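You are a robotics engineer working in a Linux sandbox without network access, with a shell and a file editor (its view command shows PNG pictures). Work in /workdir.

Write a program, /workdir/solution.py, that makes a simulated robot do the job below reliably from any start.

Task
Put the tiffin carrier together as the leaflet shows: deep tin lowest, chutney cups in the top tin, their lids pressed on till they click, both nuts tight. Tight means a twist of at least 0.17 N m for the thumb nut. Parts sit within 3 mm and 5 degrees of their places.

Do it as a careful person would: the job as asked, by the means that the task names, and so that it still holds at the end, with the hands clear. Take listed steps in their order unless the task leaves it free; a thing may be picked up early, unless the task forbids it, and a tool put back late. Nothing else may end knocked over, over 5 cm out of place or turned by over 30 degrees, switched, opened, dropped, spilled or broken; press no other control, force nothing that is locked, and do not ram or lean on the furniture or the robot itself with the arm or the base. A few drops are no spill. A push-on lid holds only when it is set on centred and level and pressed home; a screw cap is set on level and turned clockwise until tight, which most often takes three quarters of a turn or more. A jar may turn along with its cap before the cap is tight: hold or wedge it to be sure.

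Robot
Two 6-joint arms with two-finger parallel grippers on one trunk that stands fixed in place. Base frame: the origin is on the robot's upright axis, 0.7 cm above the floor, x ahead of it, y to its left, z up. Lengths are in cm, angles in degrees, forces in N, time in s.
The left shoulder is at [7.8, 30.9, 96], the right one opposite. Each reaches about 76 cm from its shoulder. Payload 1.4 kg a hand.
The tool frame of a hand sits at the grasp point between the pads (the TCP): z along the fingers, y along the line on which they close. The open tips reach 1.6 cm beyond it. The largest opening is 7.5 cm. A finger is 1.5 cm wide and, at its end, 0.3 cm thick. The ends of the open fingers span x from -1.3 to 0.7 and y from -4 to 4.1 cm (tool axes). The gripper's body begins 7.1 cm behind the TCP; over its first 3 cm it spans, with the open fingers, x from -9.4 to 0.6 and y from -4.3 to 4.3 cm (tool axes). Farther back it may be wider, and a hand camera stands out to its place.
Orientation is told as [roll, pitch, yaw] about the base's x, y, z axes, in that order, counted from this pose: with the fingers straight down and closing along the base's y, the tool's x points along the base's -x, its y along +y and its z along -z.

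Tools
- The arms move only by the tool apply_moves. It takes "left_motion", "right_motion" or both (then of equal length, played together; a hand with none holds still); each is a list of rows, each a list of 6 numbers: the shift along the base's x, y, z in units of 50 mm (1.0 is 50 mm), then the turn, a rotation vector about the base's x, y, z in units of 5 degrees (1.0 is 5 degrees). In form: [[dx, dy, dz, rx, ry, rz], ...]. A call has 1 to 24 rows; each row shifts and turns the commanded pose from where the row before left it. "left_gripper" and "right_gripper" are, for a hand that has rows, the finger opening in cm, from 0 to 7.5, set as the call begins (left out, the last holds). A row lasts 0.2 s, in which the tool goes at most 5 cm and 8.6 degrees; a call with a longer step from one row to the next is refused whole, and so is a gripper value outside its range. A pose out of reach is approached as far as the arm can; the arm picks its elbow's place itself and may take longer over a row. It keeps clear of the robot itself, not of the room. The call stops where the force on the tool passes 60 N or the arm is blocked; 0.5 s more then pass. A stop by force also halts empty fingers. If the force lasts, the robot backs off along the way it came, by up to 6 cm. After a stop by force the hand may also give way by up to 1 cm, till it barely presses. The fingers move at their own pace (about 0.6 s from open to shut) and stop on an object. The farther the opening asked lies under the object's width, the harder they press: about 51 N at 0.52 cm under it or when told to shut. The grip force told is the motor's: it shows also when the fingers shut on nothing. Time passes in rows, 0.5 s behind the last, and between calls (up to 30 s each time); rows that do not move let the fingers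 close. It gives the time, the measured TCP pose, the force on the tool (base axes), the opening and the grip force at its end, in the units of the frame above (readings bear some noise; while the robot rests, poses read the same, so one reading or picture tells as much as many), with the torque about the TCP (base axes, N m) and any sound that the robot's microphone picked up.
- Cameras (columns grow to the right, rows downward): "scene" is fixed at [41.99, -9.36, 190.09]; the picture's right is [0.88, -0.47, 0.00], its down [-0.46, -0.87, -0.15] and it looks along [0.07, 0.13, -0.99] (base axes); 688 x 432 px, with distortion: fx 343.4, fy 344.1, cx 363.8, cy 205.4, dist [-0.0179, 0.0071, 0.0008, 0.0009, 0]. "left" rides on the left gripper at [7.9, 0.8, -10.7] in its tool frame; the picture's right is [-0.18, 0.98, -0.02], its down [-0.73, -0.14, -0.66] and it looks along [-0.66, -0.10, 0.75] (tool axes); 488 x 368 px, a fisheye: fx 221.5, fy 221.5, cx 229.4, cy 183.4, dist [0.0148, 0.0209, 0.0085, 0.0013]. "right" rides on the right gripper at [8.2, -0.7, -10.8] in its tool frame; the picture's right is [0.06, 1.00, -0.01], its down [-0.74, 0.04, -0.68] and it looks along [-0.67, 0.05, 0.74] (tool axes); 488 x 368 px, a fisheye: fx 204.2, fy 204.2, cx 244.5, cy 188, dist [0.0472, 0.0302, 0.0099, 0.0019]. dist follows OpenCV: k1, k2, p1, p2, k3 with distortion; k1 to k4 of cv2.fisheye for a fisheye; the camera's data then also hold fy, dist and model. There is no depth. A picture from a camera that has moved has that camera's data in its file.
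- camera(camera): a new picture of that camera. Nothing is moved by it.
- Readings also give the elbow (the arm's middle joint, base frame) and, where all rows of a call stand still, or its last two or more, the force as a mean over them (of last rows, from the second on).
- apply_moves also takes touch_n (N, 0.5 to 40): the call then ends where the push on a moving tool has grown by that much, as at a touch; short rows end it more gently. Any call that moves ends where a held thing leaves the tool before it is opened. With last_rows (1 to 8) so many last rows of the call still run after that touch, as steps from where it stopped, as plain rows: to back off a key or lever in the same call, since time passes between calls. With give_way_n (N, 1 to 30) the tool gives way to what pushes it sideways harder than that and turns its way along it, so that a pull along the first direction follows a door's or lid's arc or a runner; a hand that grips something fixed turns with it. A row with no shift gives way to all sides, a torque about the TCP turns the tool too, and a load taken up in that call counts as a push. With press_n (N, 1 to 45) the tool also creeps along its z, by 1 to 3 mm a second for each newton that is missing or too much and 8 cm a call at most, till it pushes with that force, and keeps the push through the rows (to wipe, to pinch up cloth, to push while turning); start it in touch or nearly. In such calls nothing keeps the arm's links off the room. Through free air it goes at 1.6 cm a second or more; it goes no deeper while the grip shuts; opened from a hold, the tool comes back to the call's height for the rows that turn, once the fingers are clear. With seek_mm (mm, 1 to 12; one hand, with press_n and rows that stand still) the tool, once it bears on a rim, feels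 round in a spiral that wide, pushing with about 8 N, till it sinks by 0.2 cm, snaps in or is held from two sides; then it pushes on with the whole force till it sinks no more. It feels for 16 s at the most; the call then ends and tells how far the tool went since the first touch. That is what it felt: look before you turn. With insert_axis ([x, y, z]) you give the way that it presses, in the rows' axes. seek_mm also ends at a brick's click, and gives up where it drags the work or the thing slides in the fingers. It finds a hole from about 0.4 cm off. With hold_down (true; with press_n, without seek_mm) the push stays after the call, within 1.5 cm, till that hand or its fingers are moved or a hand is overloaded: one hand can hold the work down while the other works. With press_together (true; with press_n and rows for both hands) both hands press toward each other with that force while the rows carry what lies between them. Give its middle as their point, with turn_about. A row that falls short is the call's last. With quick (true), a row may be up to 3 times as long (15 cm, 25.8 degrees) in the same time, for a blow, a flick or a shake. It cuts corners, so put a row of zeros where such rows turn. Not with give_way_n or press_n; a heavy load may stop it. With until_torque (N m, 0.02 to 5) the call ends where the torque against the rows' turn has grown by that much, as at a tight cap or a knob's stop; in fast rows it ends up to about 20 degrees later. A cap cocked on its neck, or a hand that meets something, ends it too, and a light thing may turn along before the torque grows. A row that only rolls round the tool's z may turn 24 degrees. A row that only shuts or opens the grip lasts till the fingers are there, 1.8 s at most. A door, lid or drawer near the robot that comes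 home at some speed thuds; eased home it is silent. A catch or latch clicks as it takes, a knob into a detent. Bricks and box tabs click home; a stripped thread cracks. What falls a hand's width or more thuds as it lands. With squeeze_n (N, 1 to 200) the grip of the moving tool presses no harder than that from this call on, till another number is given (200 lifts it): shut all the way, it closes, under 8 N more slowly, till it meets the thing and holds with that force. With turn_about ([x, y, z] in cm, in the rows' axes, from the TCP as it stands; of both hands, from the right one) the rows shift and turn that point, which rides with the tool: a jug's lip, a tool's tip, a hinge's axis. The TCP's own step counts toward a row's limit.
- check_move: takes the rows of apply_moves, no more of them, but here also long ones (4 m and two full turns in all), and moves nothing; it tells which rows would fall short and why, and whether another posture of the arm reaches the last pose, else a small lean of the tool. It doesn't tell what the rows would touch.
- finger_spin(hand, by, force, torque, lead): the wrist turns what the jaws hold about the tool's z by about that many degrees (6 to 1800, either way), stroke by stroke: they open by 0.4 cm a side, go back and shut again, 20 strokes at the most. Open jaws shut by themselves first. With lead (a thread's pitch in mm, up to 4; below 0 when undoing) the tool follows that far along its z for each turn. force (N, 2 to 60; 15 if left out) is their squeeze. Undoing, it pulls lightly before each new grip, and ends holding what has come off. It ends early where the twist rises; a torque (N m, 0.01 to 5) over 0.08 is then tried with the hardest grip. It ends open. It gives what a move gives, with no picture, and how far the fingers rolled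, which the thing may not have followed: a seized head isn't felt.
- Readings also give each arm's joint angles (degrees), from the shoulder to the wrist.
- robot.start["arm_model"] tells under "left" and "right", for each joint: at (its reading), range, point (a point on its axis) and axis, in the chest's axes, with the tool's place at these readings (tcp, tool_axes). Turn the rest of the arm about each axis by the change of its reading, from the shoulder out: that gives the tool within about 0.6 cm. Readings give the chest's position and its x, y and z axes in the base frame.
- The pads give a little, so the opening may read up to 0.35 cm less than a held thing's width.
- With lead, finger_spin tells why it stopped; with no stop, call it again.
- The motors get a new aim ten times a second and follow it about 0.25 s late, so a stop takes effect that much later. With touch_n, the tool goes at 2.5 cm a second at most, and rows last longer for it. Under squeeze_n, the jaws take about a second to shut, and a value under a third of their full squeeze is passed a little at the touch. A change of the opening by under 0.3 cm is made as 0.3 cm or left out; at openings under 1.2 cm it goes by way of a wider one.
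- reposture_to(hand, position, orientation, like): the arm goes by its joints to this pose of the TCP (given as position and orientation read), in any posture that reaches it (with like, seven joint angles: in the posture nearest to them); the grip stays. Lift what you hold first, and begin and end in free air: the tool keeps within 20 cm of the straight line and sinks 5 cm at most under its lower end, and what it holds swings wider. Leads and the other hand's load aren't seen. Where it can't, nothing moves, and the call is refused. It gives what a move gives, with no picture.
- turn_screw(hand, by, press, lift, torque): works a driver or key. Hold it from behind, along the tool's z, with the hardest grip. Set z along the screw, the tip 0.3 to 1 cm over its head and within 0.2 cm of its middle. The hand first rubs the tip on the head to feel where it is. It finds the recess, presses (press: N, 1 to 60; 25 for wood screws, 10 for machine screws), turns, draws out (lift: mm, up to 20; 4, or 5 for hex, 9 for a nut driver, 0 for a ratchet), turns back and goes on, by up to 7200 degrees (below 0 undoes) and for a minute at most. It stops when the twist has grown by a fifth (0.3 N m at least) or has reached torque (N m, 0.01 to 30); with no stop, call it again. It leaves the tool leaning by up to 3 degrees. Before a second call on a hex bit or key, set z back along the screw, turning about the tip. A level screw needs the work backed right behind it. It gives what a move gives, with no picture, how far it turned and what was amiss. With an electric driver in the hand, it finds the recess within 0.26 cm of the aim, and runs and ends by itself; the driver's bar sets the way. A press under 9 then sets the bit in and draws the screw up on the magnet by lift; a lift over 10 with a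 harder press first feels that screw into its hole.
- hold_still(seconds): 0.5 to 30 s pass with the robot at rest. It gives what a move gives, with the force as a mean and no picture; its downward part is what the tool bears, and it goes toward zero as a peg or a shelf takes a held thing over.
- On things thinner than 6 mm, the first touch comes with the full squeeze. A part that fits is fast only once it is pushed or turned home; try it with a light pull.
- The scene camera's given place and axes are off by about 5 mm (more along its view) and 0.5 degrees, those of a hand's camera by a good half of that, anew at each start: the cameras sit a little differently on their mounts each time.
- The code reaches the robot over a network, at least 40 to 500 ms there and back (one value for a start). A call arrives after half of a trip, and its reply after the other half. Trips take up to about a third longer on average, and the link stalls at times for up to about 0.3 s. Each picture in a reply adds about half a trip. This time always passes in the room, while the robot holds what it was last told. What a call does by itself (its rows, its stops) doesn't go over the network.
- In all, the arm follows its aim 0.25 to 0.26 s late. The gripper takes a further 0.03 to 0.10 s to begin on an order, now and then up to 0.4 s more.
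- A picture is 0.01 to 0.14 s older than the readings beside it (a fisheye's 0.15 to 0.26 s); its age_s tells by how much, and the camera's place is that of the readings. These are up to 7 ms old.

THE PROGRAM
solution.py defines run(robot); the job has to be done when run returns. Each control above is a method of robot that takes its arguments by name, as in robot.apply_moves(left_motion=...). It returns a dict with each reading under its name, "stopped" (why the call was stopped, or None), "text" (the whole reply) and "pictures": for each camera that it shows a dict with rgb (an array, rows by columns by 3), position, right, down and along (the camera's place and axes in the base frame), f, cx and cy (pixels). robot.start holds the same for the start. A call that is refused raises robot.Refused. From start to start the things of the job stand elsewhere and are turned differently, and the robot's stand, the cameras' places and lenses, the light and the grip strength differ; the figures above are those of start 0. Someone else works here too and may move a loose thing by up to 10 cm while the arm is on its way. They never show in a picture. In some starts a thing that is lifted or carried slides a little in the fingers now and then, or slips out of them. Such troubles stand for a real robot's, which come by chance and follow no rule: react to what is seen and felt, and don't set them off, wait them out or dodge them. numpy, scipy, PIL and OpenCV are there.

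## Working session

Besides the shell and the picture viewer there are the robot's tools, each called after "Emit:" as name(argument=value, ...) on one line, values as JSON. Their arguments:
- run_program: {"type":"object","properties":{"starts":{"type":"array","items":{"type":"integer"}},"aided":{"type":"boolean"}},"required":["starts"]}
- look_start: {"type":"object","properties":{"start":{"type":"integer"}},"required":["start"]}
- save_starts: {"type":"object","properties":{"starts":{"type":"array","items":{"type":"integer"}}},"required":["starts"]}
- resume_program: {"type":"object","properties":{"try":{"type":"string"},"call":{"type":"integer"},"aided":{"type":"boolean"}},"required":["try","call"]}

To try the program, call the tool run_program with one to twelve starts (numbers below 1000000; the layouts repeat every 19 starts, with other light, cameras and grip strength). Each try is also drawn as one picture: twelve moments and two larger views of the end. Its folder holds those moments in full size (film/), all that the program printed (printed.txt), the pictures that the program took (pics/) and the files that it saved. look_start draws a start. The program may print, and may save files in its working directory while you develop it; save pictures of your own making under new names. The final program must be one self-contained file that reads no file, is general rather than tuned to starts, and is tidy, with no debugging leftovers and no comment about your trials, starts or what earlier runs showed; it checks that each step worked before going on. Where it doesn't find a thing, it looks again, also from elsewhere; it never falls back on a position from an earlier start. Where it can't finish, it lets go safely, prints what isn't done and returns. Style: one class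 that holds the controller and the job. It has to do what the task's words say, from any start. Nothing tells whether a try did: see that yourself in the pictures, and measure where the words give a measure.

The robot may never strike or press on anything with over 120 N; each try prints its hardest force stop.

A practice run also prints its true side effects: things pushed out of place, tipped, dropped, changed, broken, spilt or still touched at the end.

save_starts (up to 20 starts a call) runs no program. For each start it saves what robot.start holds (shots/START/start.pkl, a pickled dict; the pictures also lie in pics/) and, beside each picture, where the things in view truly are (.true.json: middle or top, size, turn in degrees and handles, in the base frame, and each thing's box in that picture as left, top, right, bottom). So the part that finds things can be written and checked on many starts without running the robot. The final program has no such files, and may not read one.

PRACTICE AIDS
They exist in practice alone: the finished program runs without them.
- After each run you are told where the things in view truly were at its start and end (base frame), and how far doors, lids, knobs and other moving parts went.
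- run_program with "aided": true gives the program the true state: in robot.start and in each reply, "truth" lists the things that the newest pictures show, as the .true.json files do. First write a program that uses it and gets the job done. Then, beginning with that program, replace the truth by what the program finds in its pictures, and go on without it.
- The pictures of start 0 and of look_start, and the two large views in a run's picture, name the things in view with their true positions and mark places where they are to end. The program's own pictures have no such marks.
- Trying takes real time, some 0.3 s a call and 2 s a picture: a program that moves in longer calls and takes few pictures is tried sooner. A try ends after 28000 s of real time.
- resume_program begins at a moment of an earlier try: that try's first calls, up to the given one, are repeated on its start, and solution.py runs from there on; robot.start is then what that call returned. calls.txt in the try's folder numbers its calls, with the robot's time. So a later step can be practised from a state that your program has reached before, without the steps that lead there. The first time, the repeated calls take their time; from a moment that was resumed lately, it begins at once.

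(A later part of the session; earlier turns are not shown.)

```bash
cd /workdir; ls; wc -l src/*.py; cat dev/build.sh; cat dev/x17.py; cat dev/tail.py
```

```text
cases
dev
pics
runs
shots
solution.py
src
start0
surveys
v
   191 src/a_math.py
   261 src/b_shapes.py
   174 src/c_vision.py
   325 src/d_estimate.py
   234 src/e_motion.py
    58 src/f_grasp.py
   203 src/g_survey.py
   254 src/h_handle.py
    47 src/i_press.py
   124 src/j_screw.py
   103 src/k_job.py
     4 src/z_run.py
  1978 total
#!/bin/bash
# usage: build.sh [experiment file]  -> solution.py ; lib.py is always the dev library
cd /workdir
cat src/[a-y]_*.py dev/tail.py > dev/lib.py
if [ -n "$1" ]; then cat dev/lib.py "$1" > solution.py; else cat src/[a-z]_*.py > solution.py; fi


def run(robot):
    main(robot, lambda d: d.assemble())


# ================================================================= development only
import pickle, time, os, traceback
np.set_printoptions(precision=2, suppress=True, linewidth=170)
KIND = {'tiffin frame': 'frame', 'deep tiffin tin': 'deep tin', 'shallow tiffin tin': 'shallow tin', 'top tiffin tin': 'top tin',
        'tiffin lid': 'tiffin lid', 'tiffin handle': 'handle', 'chutney cup': 'cup', 'cup lid': 'cup lid', 'thumb nut': 'nut'}


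class Proxy:
    def __init__(s, robot):
        s._r = robot; s.start = robot.start; s.Refused = getattr(robot, 'Refused', Exception); s.log = [('start', {}, robot.start)]; s.truth = robot.start.get('truth')

    def __getattr__(s, name):
        def call(**kw):
            rep = getattr(s._r, name)(**kw)
            s.log.append((name, kw, {**rep, 'pictures': {c: {**p, 'rgb': None} for c, p in rep.get('pictures', {}).items()}}))
            odd = [l for l in rep['text'].split('\n') if not l.startswith(('left', 'right', 'chest', 'time_s', 'truth', 'stops so far'))] if name != 'camera' else []
            if odd or rep.get('stopped'): print('[%d]  !!' % (len(s.log) - 1), rep.get('stopped'), ' | '.join(odd)[:400])
            if 'truth' in rep: s.truth = rep['truth']
            return rep
        return call


def overlay(self, view, sc=2):
    im = cv2.resize(view.rgb, None, fx=sc, fy=sc, interpolation=cv2.INTER_CUBIC)
    for k, f in getattr(view, 'fits', {}).items():
        if not f: continue
        for p, a in zip(f.pixels, f.agreement):
            c = tuple(np.round((p + .5) * sc - .5).astype(int).tolist())
            cv2.circle(im, c, 1, (0, 0, 255) if a > .4 else (255, 0, 0), -1)
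        c = np.round(f.pixels.mean(0) * sc).astype(int).tolist()
        cv2.putText(im, '%.2f/%d' % (f.share, f.surprise), tuple(c), 0, .45, (255, 0, 255), 1)
    e = cv2.morphologyEx(np.isfinite(view.depth).astype(np.uint8), cv2.MORPH_GRADIENT, np.ones((2, 2)))
    im[cv2.resize(e, None, fx=sc, fy=sc, interpolation=cv2.INTER_NEAREST) > 0] = (255, 255, 0)
    return im


class Dev(TiffinAssembler):
    save_overlays = True; stage = None

    def say(self, *a):
        print('[%d]' % (len(self.robot.log) - 1), *a)

    def take_picture(self, arm=None):
        v = TiffinAssembler.take_picture(self, arm); v.i = len(self.robot.log) - 1; v.fits = {}
        self.flush(); self.pending = getattr(self, 'pending', []) + [v]
        return v

    def flush(self, keep=12):
        p = getattr(self, 'pending', [])
        while len(p) > keep:
            v = p.pop(0)
            if self.save_overlays: cv2.imwrite('ov_%04d.jpg' % v.i, overlay(self, v)[..., ::-1], [1, 85])

    def match(self, view, part):
        f = TiffinAssembler.match(self, view, part)
        if hasattr(view, 'fits'):
            o = view.fits.get(part.key)
            if not o or (f and f.share > o.share): view.fits[part.key] = f
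        return f

    def study(self, views, parts, *a):
        r = TiffinAssembler.study(self, views, parts, *a); self.shares = getattr(self, 'shares', []) + ['%.2f/%d' % r]
        return r

    def follow(self, part, views, slacks):
        self.shares = []; a = self.where(part); r = TiffinAssembler.follow(self, part, views, slacks); e = gap(a, self.where(part))
        self.say('    follow', part.kind, *self.shares, 'moved', e[:3], (e[3:] / DEG).round(1), '' if r else 'HIDDEN' if r is None else 'FAILED')
        return r

    def checkpoint(self, name):
        self.send(self.left, [], rest=1)
        for a in self.arms: a.surfaces = {}
        state = {k: v for k, v in vars(self).items() if k not in ('robot', 'pending', 'count', 'last')}
        pickle.dump(state, open('cp_%s.pkl' % name, 'wb')); self.say('CHECKPOINT', name)

    def lower(self, arm, touch, depth, spots, within, **k):
        n = len(self.robot.log); r = TiffinAssembler.lower(self, arm, touch, depth, spots, within, **k)
        self.say('    lower %.2f of %.2f in %d calls' % (r, depth, len(self.robot.log) - n), 'miss', (carry(self.where(arm), spots) - carry(touch, spots))[:, :2].ravel(), 'lag', gap(arm.aim, arm.reading)[:3])
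        return r

    def seat_error(self, part, seat):
        r = TiffinAssembler.seat_error(self, part, seat); self.say('  seat error', part.kind, np.array(r), 'z/s %.2f' % ((inverse(self.where(self.frame)) @ self.where(part))[2, 3] / self.scale)); self.report([part, self.frame]); return r

    def set_fingers(self, arm, opening, *a, **k):
        TiffinAssembler.set_fingers(self, arm, opening, *a, **k)
        if opening == 0: self.say('  shut', arm.width, arm.grip)

    def choose_grasp(self, part, *a, **k):
        t = time.time(); p = TiffinAssembler.choose_grasp(self, part, *a, **k)
        self.say('plan', part.kind, part.key, p and '%s cost %.1f tilt %d' % (p.arm.name, p.cost, 180 - slant(p.grasp.tool)), '%.1fs' % (time.time() - t)); return p

    def from_truth(self):
        for t in self.robot.truth:
            if t['name'] not in KIND: continue
            k = KIND[t['name']]
            z = t['centre'][2] - HEIGHT[k] / 2
            small = k in ('cup', 'cup lid', 'nut')
            p = [p for p in self.kit if p.kind == k and p not in self.parts][0]; self.parts.append(p); self.put(p, None, level([*t['centre'][:2], z], t['yaw']), spreads(.3, .3, 5 if small or t['tilt'] else .15 if k == 'frame' else 1, 0 if small else 2))

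    def find_again(self, part, arm):
        self.say('FIND AGAIN', part.kind); TiffinAssembler.find_again(self, part, arm); self.report([part])

    def discover(self, part, views):
        TiffinAssembler.discover(self, part, views); self.say('  discover', part.kind, part in self.parts and self.where(part)[:3, 3])

    def twist(self, arm, centre):
        t = TiffinAssembler.twist(self, arm, centre); self.tw = getattr(self, 'tw', []) + [t]; return t

    def feel_stroke(self, arm, nut, *a):
        self.tw = []; r = TiffinAssembler.feel_stroke(self, arm, nut, *a); self.say('  stroke %.2f' % nut.turned, r, np.array(self.tw), 'w', arm.width); return r

    def attempt(self, step):
        self.count = getattr(self, 'count', 0) + 1
        if self.stage is not None and self.count <= int(self.stage): return True
        if self.count > getattr(self, 'last', 99): return True
        self.say('STEP', self.count, getattr(step, 'func', step).__name__, [getattr(a, 'name', a) for a in getattr(step, 'args', ())], 't=%.0f' % [e[2]['time_s'] for e in self.robot.log if 'time_s' in e[2]][-1])
        r = TiffinAssembler.attempt(self, step)
        if r: self.checkpoint('%02d' % self.count)
        return r

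    def find(self, kind):
        return [p for p in self.parts if p.kind == kind]

    def report(self, parts=None):
        for p in (parts or self.parts) if self.robot.truth else ():
            T = self.where(p); c = carry(T, [0, 0, HEIGHT[p.kind] * self.scale / 2])
            ts = [t for t in self.robot.truth if KIND.get(t['name']) == p.kind]
            if not ts: continue
            t = min(ts, key=lambda t: norm(c - t['centre']))
            self.say('%-11s' % p.kind, 'true', t['centre'], t['yaw'], t['tilt'], 'err', c - t['centre'], 'yaw %.1f tilt %.1f' % (wrapped(bearing(T[:3, 0]) - t['yaw'], 180), slant(T)))


def main(robot, body):
    """prints go to out.txt, only a short tail is shown"""
    import io, contextlib
    r = Proxy(robot); buf = io.StringIO(); t = time.time()
    with contextlib.redirect_stdout(buf):
        if robot.start['time_s'] > 1:
            import glob
            def off(f): return sum(norm(a.reading[:3, 3] - r.start[a.name + '_position']) for a in pickle.load(open(f, 'rb'))['arms'])
            f = min(sorted(glob.glob('/workdir/runs/*/cp_*.pkl'))[-400:], key=off)
            d = Dev.__new__(Dev); vars(d).update(pickle.load(open(f, 'rb'))); d.robot = r; d.stage = f.split('cp_')[1][:-4]; d.say('resumed', f, off(f))
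            for a in d.arms: d.read_arm(a, r.start)
        else: d = Dev(r)
        try: body(d)
        except Exception: traceback.print_exc(file=buf)
        d.flush(0); d.say('real %.0f s, cpu %.0f s' % (time.time() - t, time.process_time()))
    open('out.txt', 'w').write(buf.getvalue()); print(buf.getvalue()[-150:])
    pickle.dump(r.log, open('log.pkl', 'wb'))
```

```bash
cd /workdir; cat src/a_math.py src/b_shapes.py
```

```text
"""Put a tiffin carrier together with two arms.

One Gaussian estimate holds the arms' errors, the cameras' places and the pose of every part. Each
picture improves it by fitting the parts' outlines. Grasps and paths are planned on that estimate,
and every step is checked by eye or by feel before the next one begins.
Lengths are in cm. Angles are in degrees, except in twists, which are in radians.
"""
import itertools
import math
from functools import partial
from types import SimpleNamespace as Record

import cv2
import numpy as np
from scipy.spatial.transform import Rotation

DEG = math.pi / 180
UP = np.array([0.0, 0.0, 1.0])
FINGERS_DOWN = np.diag([-1.0, 1.0, -1.0])


# ---------------------------------------------------------------- poses

def turn(vector):
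    return cv2.Rodrigues(np.array(vector, float))[0]


def turn_vector(rotation):
    return Rotation.from_matrix(rotation).as_rotvec()


def pose(place=(0, 0, 0), rotation=None):
    result = np.eye(4)
    result[:3, 3] = place
    if rotation is not None:
        result[:3, :3] = rotation
    return result


def level(place, yaw=0.0):
    return pose(place, turn(UP * yaw * DEG))


def all_round(place, step=15):
    return [level(place, yaw) for yaw in np.arange(0, 360, step)]


def nudge(twist):
    return pose(twist[:3], turn(twist[3:6]))


def inverse(frame):
    return pose(-frame[:3, 3] @ frame[:3, :3], frame[:3, :3].T)


def carry(frame, points):
    return np.asarray(points) @ frame[:3, :3].T + frame[:3, 3]


def shifted(frame, offset):
    return pose(frame[:3, 3] + offset, frame[:3, :3])


def gap(start, end):
    """The shift and the turn, both in base axes, that lead from one pose to another."""
    return np.r_[end[:3, 3] - start[:3, 3], turn_vector(end[:3, :3] @ start[:3, :3].T)]


def advanced(frame, step):
    return pose(frame[:3, 3] + step[:3], turn(step[3:]) @ frame[:3, :3])


def adjoint(frame):
    """Maps a twist in the frame's own axes to a twist about the base's origin."""
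    rotation = frame[:3, :3]
    result = np.zeros((6, 6))
    result[:3, :3] = result[3:, 3:] = rotation
    result[:3, 3:] = np.cross(frame[:3, 3], rotation.T).T
    return result


def norm(vectors):
    return np.linalg.norm(vectors, axis=-1)


def unit(vectors):
    return vectors / (norm(vectors)[..., None] + 1e-12)


def heading(azimuth):
    azimuth = np.asarray(azimuth) * DEG
    return np.stack([np.cos(azimuth), np.sin(azimuth), 0 * azimuth], -1)


def bearing(vector):
    return math.degrees(math.atan2(vector[1], vector[0]))


def wrapped(angle, period=360):
    return (angle + period / 2) % period - period / 2


def slant(frame):
    return math.degrees(math.acos(min(1.0, max(-1.0, frame[2, 2]))))


def hand_pose(place, azimuth, tilt, lean=0.0):
    """A hand that faces the azimuth, its fingers tilted forward and leaning to the left."""
    return pose(place, turn(UP * azimuth * DEG) @ turn([lean * DEG, 0, 0])
                @ turn([0, -tilt * DEG, 0]) @ FINGERS_DOWN)


def tip_pose(tip, azimuth, tilt, lean=0.0):
    """A hand with its fingertips at a point. A tilted finger reaches deepest with its near corner."""
    return hand_pose(tip, azimuth, tilt, lean) @ pose([-min(FINGER_BACK, 0.1 + tilt / 45), 0, -FINGERTIP[2]])


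def way_out(tool):
    """The steepest way up along the pads' faces, as the shift for 1 cm of height."""
    way = UP - tool[2, 1] * tool[:3, 1]
    return way / way[2]


# ---------------------------------------------------------------- arm kinematics

def forward(arm, angles):
    """The tool's pose at these joint angles, and a point and a direction of each joint's axis."""
    frame, points, axes = np.eye(4), [], []
    for point, axis, angle in zip(arm.points, arm.axes, angles - arm.at):
        point, axis = carry(frame, point), frame[:3, :3] @ axis
        rotation = turn(axis * angle * DEG)
        frame = pose(point - rotation @ point, rotation) @ frame
        points.append(point)
        axes.append(axis)
    return frame @ arm.tool_at, np.array(points), np.array(axes)


def measure_links(arm):
    """Reads the link lengths off the arm's model, in a posture that lays them all in one plane."""
    tool, points, axes = forward(arm, np.array([0.0, 0, 90, 90, 90, 0]))
    forearm = points[3] - points[2]
    arm.foot, arm.shoulder, arm.mirror = points[0], points[1], np.sign(axes[0, 2])
    arm.upper, arm.lower = norm(points[2] - points[1]), norm(forearm)
    arm.crook = math.atan2(forearm[2], forearm[0])
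    arm.drop = points[3, 2] - points[4, 2]
    arm.wrist = carry(inverse(tool), [points[5, 0], points[5, 1], points[4, 2]])


def joint_angles(arm, tool):
    """The joint angles for a tool pose, and how many degrees the elbow is from stretching out."""
    wrist = carry(tool, arm.wrist)
    swing = bearing(wrist - arm.foot)
    local = turn(UP * -swing * DEG) @ tool[:3, :3]
    pitch = math.atan2(local[0, 2], local[2, 2]) % (2 * math.pi)
    yaw = math.asin(min(1.0, max(-1.0, local[1, 2])))
    out = norm((wrist - arm.foot)[:2]) - (arm.shoulder - arm.foot)[0] - arm.drop * math.sin(pitch)
    rise = wrist[2] - arm.shoulder[2] - arm.drop * math.cos(pitch)
    cosine = (out ** 2 + rise ** 2 - arm.upper ** 2 - arm.lower ** 2) / (2 * arm.upper * arm.lower)
    bend = math.acos(min(1.0, max(-1.0, cosine)))
    lift = math.atan2(out, rise) - math.atan2(arm.lower * math.sin(bend), arm.upper + arm.lower * math.cos(bend))
    hinge = np.array([math.cos(pitch), 0, -math.sin(pitch)])
    roll = math.atan2(-hinge @ local[:, 1], hinge @ local[:, 0])
    elbow = bend + arm.crook
    angles = np.array([swing * DEG * arm.mirror, lift, elbow, pitch - lift - elbow,
                       math.pi / 2 - yaw * arm.mirror, roll * arm.mirror]) / DEG
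    return angles, bend / DEG - 18 - 500 * max(0.0, cosine - 1)


def lead(arm, angles, force, point):
    """How far the command has to lead the soft arm for it to exert this force at a point."""
    tool, points, axes = forward(arm, angles)
    torques = np.sum(np.cross(point - points, force) * axes, 1) / 100
    return gap(tool, forward(arm, angles + torques / STIFFNESS / DEG)[0])


def strain(step):
    """A lead of the command, as a share of the most that is asked of an arm."""
    return max(norm(step[:3]) / 21.5, norm(step[3:]) / DEG / 37)


def error_terms(angles, tool, points, axes):
    """What each joint's error may consist of: an offset, a wave over its turn, and sag."""
    weight = np.cross((tool[:3, 3] + points[5]) / 2 - points, -UP) / 50
    return np.hstack([np.diag(term) for term in (np.ones(6), np.sin(angles * DEG), np.cos(angles * DEG),
                                                 np.sum(weight * axes, 1))])


STIFFNESS = np.array([80, 80, 80, 10, 10, 10])  # of the joints, in N m a radian
ERROR_SPREADS = [0.1, 0.2, 0.2, 2.5, 0.8, 2.0] + 2 * [0.15, 0.2, 0.15, 0.2, 0.7, 0.2] + [0, 0.4, 0.4, 1.6, 1.0, 0]


# ---------------------------------------------------------------- shapes of the parts and of the hand

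SPAN = 6.95  # from the carrier's axis to a rod
TINS = ('deep tin', 'shallow tin', 'top tin')
KIT = ('frame', 'top tin', 'tiffin lid', 'deep tin', 'shallow tin', 'handle') + 3 * ('cup lid',) + 3 * ('cup',) + 2 * ('nut',)
HEIGHT = {'frame': 16.0, 'deep tin': 5.6, 'shallow tin': 3.85, 'top tin': 5.0, 'tiffin lid': 2.48,
          'handle': 4.93, 'cup': 3.1, 'cup lid': 0.87, 'nut': 1.35}
# How high each part sits on the finished carrier.
STACK = {'deep tin': 0.95, 'shallow tin': 6.17, 'top tin': 9.67, 'tiffin lid': 14.1, 'handle': 14.87, 'nut': 15.2}
FRAME = Record(disc=5.8, top=1.27, rod=0.275, tab=1.14, tab_end=8.0, tab_top=0.3)
TIN = Record(rim=5.86, mouth=5.64, wall=5.76, foot=0.5, band=1.57, floor=0.7, lug_drop=0.81, lug=0.81, hole=0.37)
SEAT = Record(out=3.17, inner=2.03, outer=2.25, top=1.12)
LID = Record(rim=5.84, top=0.78, dish=4.33, dish_top=0.72, lug_top=0.77, knob=0.9)
HANDLE = Record(tab_top=0.32, half=1.01, hole=0.35, post=3.45, post_half=0.72, bar=0.68, bar_level=4.22)
CUP = Record(rim=1.95, mouth=1.78, wall=1.9)
CAP = Record(rim=2.13, foot=2.13, rest=2.58)
NUT = Record(head=1.2, neck=0.5, boss=0.68, hole=0.37, rest=15.7)
# The points by which a part is lined up: the holes for the rods, or else its middle.
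MARKS = {kind: np.array([[SPAN, 0, z], [-SPAN, 0, z]]) for kind, z in (
    *((tin, HEIGHT[tin] - TIN.lug_drop) for tin in TINS), ('tiffin lid', LID.lug_top), ('handle', HANDLE.tab_top))}
MARKS.update({kind: np.zeros((1, 3)) for kind in ('cup', 'cup lid', 'nut')})
# How wide a part is where it is held, and how hard it is squeezed.
GRIPS = {**dict.fromkeys(TINS, (0.27, 200)), 'frame': (0.5, 200), 'tiffin lid': (1.9, 200), 'handle': (1.5, 200),
         'cup': (3.8, 28), 'cup lid': (4.1, 14), 'nut': (2.4, 25)}
TILTS = (0, 10, 18, 25, 31, 37, 43, 49, 54)  # by which the fingers may point forward
NUT_OPENING = 3.9
PITCH = 0.1
FREE_TURNS = 4.0  # that a nut makes before it can meet the handle
STROKE_STEP = 3
# Twists as the arm feels them, in N m. They include its friction, and leave a margin over the 0.17 asked for.
SNUG, TIGHT = 0.18, 0.35
HAND_GAP = 4.0  # between the two hands
RELEASE = 0.7  # by how much the fingers open to let go
# Cross-sections of a finger, as its z, its thickness and the x of its far edge.
FINGER = np.array([(1.55, 0.2, -0.55), (-1.4, 0.66, -2.9), (-5.13, 2.22, -5.9), (-6.4, 2.38, -7.0)])
FINGER_BACK = 0.74
FINGERTIP = np.array([0.3, 0, 1.55])


def arc(centre, radius, step, sign=0, middle=0.0, half=180.0):
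    """Points and tangents of a level arc. Sign 1 tells that its inside is brighter, -1 its outside."""
    count = max(4, round(2 * half * DEG * round(radius, 1) / step))
    out = heading(middle + half * ((2 * np.arange(count) + 1) / count - 1))
    return np.asarray(centre) + radius * out, np.cross(UP, out), sign, 1.0


def line(start, end, step):
    start, run = np.array(start, float), np.subtract(end, start)
    count = max(2, round(round(float(norm(run)), 1) / step))
    return start + np.outer((np.arange(count) + 0.5) / count, run), np.tile(unit(run), (count, 1)), 0, 1.0


def flanks(start, end, radius, eye, step):
    """The two lines that bound a cylinder, seen from the eye."""
    start, end = np.array(start, float), np.array(end, float)
    axis = unit(end - start)
    sight = eye - start - axis * ((eye - start) @ axis)
    near = min(0.9, radius / norm(sight))
    offsets = [radius * unit(near * unit(sight) + side * math.sqrt(1 - near ** 2) * np.cross(axis, unit(sight)))
               for side in (1, -1)]
    return [line(start + offset, end + offset, step) for offset in offsets]


def faint(edges, trust=0.35):
    """Marks edges that often fail to show, as where steel mirrors what lies around it."""
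    return [(*edge[:3], trust) for edge in edges]


def seat_places():
    return SEAT.out * heading([30, 150, 270])


def outline(kind, eye, step):
    """The edges that a part may show to an eye, in the part's own axes."""
    facing, top = bearing(eye), HEIGHT[kind]

    def rim(radius, z, sign=0):
        return arc([0, 0, z], radius, step, sign)

    def brim(outer, inner):
        """A bright ring, which from afar or from the side shows as a single edge."""
        sidelong = eye[2] - top < 0.22 * norm(eye)
        if step > 0.42 or sidelong:
            return [arc([0, 0, top], (3 * outer + inner) / 4, step if sidelong else step / 2)]
        return [rim(outer, top, 1), rim(inner, top, -1)]

    def foot(radius, z, half=60):
        return arc([0, 0, z], radius, step, 0, facing, half)

    def wall(radius, low, high):
        return flanks([0, 0, low], [0, 0, high], radius, eye, step)

    def lugs(z, radius, hole, half=115):
        return [edge for side in (1, -1) for edge in (
            arc([side * SPAN, 0, z], radius, 0.6 * step, 0, 90 - 90 * side, half),
            arc([side * SPAN, 0, z], hole, 0.6 * step))]

    if kind == 'frame':
        edges = [rim(FRAME.disc, FRAME.top)] + faint([foot(FRAME.disc, 0, 50)])
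        for side in (1, -1):
            x, z = side * SPAN, FRAME.tab_top
            edges += flanks([x, 0, 1.2], [x, 0, 12], FRAME.rod, eye, 1.5 * step)
            edges += flanks([x, 0, 12], [x, 0, top - 0.1], FRAME.rod, eye, 0.7 * step)
            edges += [arc([x, 0, top], 0.8 * FRAME.rod, step, 0, bearing([x, 0, 0] - eye), 40),
                      line([side * FRAME.tab_end, -0.6, z], [side * FRAME.tab_end, 0.6, z], step)]
            edges += [line([side * 6, y, z], [side * 7.5, y, z], step) for y in (FRAME.tab, -FRAME.tab)]
        return edges
    if kind in TINS:
        edges = brim(TIN.rim, TIN.mouth) + lugs(top - TIN.lug_drop, TIN.lug, TIN.hole)
        edges += faint([foot(TIN.rim, top - TIN.band), arc([0, 0, 0.85], TIN.mouth, 2 * step, 0, facing + 180, 100)])
        edges += faint([foot(TIN.wall, TIN.foot)], 0.5) + wall(TIN.wall, 0.7, top - TIN.band) + wall(TIN.rim, top - 1.4, top - 0.2)
        if kind == 'top tin':
            edges += faint([arc(seat + z * UP, radius, step, sign, bearing(eye - seat) + side, 85)
                            for seat in seat_places() for radius, z, sign, side in (
                                (SEAT.inner, SEAT.top, 1, 0), (SEAT.outer, TIN.floor, -1, 0),
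                                (SEAT.inner, TIN.floor, 1, 180), (SEAT.outer, SEAT.top, -1, 180))])
        return edges
    if kind == 'tiffin lid':
        return ([rim(LID.rim, LID.top), rim(LID.dish, LID.dish_top), rim(LID.knob, top)]
                + wall(LID.knob, 1.5, top - 0.15) + lugs(LID.lug_top, TIN.lug, TIN.hole))
    if kind == 'handle':
        z = HANDLE.tab_top
        edges = lugs(z, HANDLE.half, HANDLE.hole, 90)
        edges += flanks([-3.2, 0, HANDLE.bar_level], [3.2, 0, HANDLE.bar_level], HANDLE.bar, eye, step)
        for side, flank in itertools.product((1, -1), repeat=2):
            x, y = side * HANDLE.post, flank * HANDLE.post_half
            edges += [line([side * 3.7, flank * HANDLE.half, z], [side * 6.3, flank * HANDLE.half, z], step),
                      line([x, y, 0.5], [x, y, top - 0.2], step), line([x, 0, top], [x, y, top], step)]
        return edges
    if kind == 'cup':
        return brim(CUP.rim, CUP.mouth) + faint([foot(CUP.wall, 0)] + wall(CUP.wall, 0.2, top - 0.3), 0.6)
    if kind == 'cup lid':
        return [rim(CAP.rim, top), foot(CAP.foot, 0, 70)] + wall(CAP.foot, 0.1, top - 0.1)
    return ([rim(NUT.head - 0.04, top), foot(NUT.head, NUT.neck, 70), rim(NUT.hole, top), foot(NUT.boss, 0)]
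            + wall(NUT.head, NUT.neck, top))


def hallmark(kind):
    """The level edges by which a part is first noticed from above: its rim, or the handle's bar."""
    edges = outline(kind, 1000 * UP, 0.1)
    return edges[4:6] if kind == 'handle' else edges[:1]


def solids(kind):
    """A part as upright tubes: x, y, inner radius, outer radius, lowest z and highest z."""
    top = HEIGHT[kind]

    def pair(x, *tube):
        return [(x, 0, *tube), (-x, 0, *tube)]

    if kind == 'frame':
        tubes = [(0, 0, 0, 5.7, 0, 1.0)] + pair(SPAN, 0, FRAME.rod, 0, top) + pair(SPAN, 0, 1.05, 0, 0.25)
    elif kind in TINS:
        tubes = [(0, 0, TIN.mouth, 5.74, TIN.foot, top - 0.03), (0, 0, 0, 5.4, 0, 0.55)]
        tubes += pair(SPAN, 0.4, 0.75, top - 1, top - 0.85)
    elif kind == 'tiffin lid':
        tubes = [(0, 0, 0, 5.7, 0, 0.65), (0, 0, 0, 0.8, 0.65, top - 0.05)] + pair(SPAN, 0.4, 0.75, 0.6, 0.72)
    elif kind == 'handle':
        tubes = [(x, 0, 0, 0.55, 3.7, 4.75) for x in np.linspace(-3, 3, 9)]
        tubes += [(x, y, 0, 0.15, 0, 4.8) for x in (3.45, -3.45) for y in (-0.5, -0.25, 0, 0.25, 0.5)]
        tubes += pair(4.5, 0, 0.9, 0, 0.25) + pair(5.7, 0, 0.9, 0, 0.25) + pair(SPAN, 0.4, 0.9, 0, 0.25)
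    elif kind == 'cup':
        tubes = [(0, 0, 1.8, 1.87, 0, top - 0.03), (0, 0, 0, 1.8, 0, 0.1)]
    elif kind == 'cup lid':
        tubes = [(0, 0, 0, 2.08, 0, top - 0.05)]
    else:
        tubes = [(0, 0, 0, 1.17, NUT.neck, top - 0.03), (0, 0, 0, NUT.boss, 0, NUT.neck)]
    return np.array(tubes, float)


def skin(x, y, _, outer, low, high):
    """Points all over the outside of a tube."""
    return np.vstack([arc([x, y, z], outer, 0.6)[0] for z in np.linspace(low, high, 1 + round(high - low))])


SOLIDS = {kind: solids(kind) for kind in HEIGHT}
SKINS = {kind: [skin(*tube) for tube in tubes] for kind, tubes in SOLIDS.items()}
RADIUS = {kind: np.max(norm(tubes[:, :2]) + tubes[:, 3]) for kind, tubes in SOLIDS.items()}


def hidden(points, eye, tubes):
    """Which points lie behind the tubes, seen from the eye."""
    sight = (eye - points)[:, None]
    start = points[:, None, :2] - tubes[:, :2]
    skip = 0.2 / norm(sight)
    inner, outer, low, high = tubes[:, 2:].T
    square, along = np.sum(sight[..., :2] ** 2, -1) + 1e-9, np.sum(start * sight[..., :2], -1)
    root = along ** 2 - square * (np.sum(start ** 2, -1) - outer ** 2)
    result = False
    for side in (1, -1):
        reach = (side * np.sqrt(root.clip(0)) - along) / square
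        z = points[:, 2:] + reach * sight[..., 2]
        result = result | (root > 0) & (reach > skip) & (reach < 1) & (z > low) & (z < high)
    reach = (high - points[:, 2:]) / (sight[..., 2] + 1e-9)
    radius = norm(start + reach[..., None] * sight[..., :2])
    return np.any(result | (reach > skip) & (reach < 1) & (radius >= inner) & (radius < outer), 1)


def distance_to(points, tubes):
    """How far each point is from the nearest tube."""
    inner, outer, low, high = tubes[:, 2:].T
    radius = np.hypot(points[:, :1] - tubes[:, 0], points[:, 1:2] - tubes[:, 1])
    sideways = np.maximum(radius - outer, inner - radius).clip(0)
    upright = np.maximum(points[:, 2:] - high, low - points[:, 2:]).clip(0)
    return np.hypot(sideways, upright).min(1)


def obstacle(frame, tubes):
    """Tubes at a pose, with a ball around them."""
    low, high = tubes[:, 4].min(), tubes[:, 5].max()
    radius = math.hypot((high - low) / 2, np.max(norm(tubes[:, :2]) + tubes[:, 3]))
    return inverse(frame), tubes, carry(frame, (low + high) / 2 * UP), radius


def finger_outline(width, eye):
    """The fingers' edges as their own camera sees them, in the tool's axes."""
    edges = []
    for side in (1, -1):
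        back = [[FINGER_BACK, side * (width / 2 + y), z] for y, z in ((0.22, 1.05), (0.66, -1.4), (2.22, -5.13))]
        edges += [line(start, end, 0.25) for start, end in zip(back, back[1:])]
        edges.append(line([FINGER_BACK, side * width / 2, 1.3], [FINGER_BACK, side * (width / 2 + 0.15), 1.3], 1))
        if width > 3.5 and width / 2 - side * eye[1] > 1:
            edges.append(line([-1.2, side * (width / 2 - 0.05), 0.43], [-4.9, side * (width / 2 + 0.17), -3.63], 0.3))
    return edges


def hand_blocks(width, mount):
    """The hand as blocks in the tool's axes, each given by its corners, indexed along its three sides."""
    def box(xs, ys, zs):
        return np.array(list(itertools.product(xs, ys, zs)), float).reshape(2, 2, 2, 3)

    blocks = [np.array([[[[x, side * (width / 2 + y), z] for y in (0, thick)] for x in (FINGER_BACK, far)]
                        for z, thick, far in sections])
              for side in (1, -1) for sections in zip(FINGER, FINGER[1:])]
    blocks += [box((-9.4, 0.7), (-4.4, 4.4), (-6.6, -10)), box((-7.6, -1.2), (-3.2, 3.2), (-10, -20)),
               box((-9.5, 0.7), (-5.2, 5.2), (-18, -30))]
    camera = carry(mount, box((-1.3, 1.3), (-1.3, 1.3), (-2.4, 0.2)))
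    stalk = box((0, 1), (-0.5, 0.5), (-0.5, 0.5))
    stalk[0] += [-1.5, 0, -12.2]
    stalk[1] += camera.mean((0, 1, 2)) - [1, 0, 0]
    return blocks + [camera, stalk]


def hand_tubes(width, mount):
    """The hand and its wrist, more roughly, as tubes along the tool's z."""
    tubes = [(x, side * (width / 2 + y), 0, radius, low, high) for side in (1, -1) for x, y, radius, low, high in (
        (-0.3, 0.1, 0.9, -1, 1.6), (-1.2, 0.3, 1.7, -3.5, -1), (-2.5, 0.6, 3.0, -6.6, -3.5))]
    x, y, z = mount[:3, 3]
    return np.array(tubes + [(-4.4, 0, 0, 6.0, -10, -6.6), (-4.4, 0, 0, 4.0, -14, -10), (-4.4, 0, 0, 6.5, -28, -14),
                             (x + 0.7, y, 0, 1.8, z - 2.5, z + 1), (x / 2, y, 0, x / 2, z - 2, z - 0.5)])


def block_surface(corners, spacing):
    """Points on the faces of a block."""
    counts = [2 + int(norm(np.diff(corners, axis=axis)).max() / spacing) for axis in range(3)]
    weights = [np.linspace([1, 0], [0, 1], count) for count in counts]
    outside = np.ones(counts, bool)
    outside[1:-1, 1:-1, 1:-1] = False
    return np.einsum('ai,bj,ck,ijkd->abcd', *weights, corners)[outside]
```

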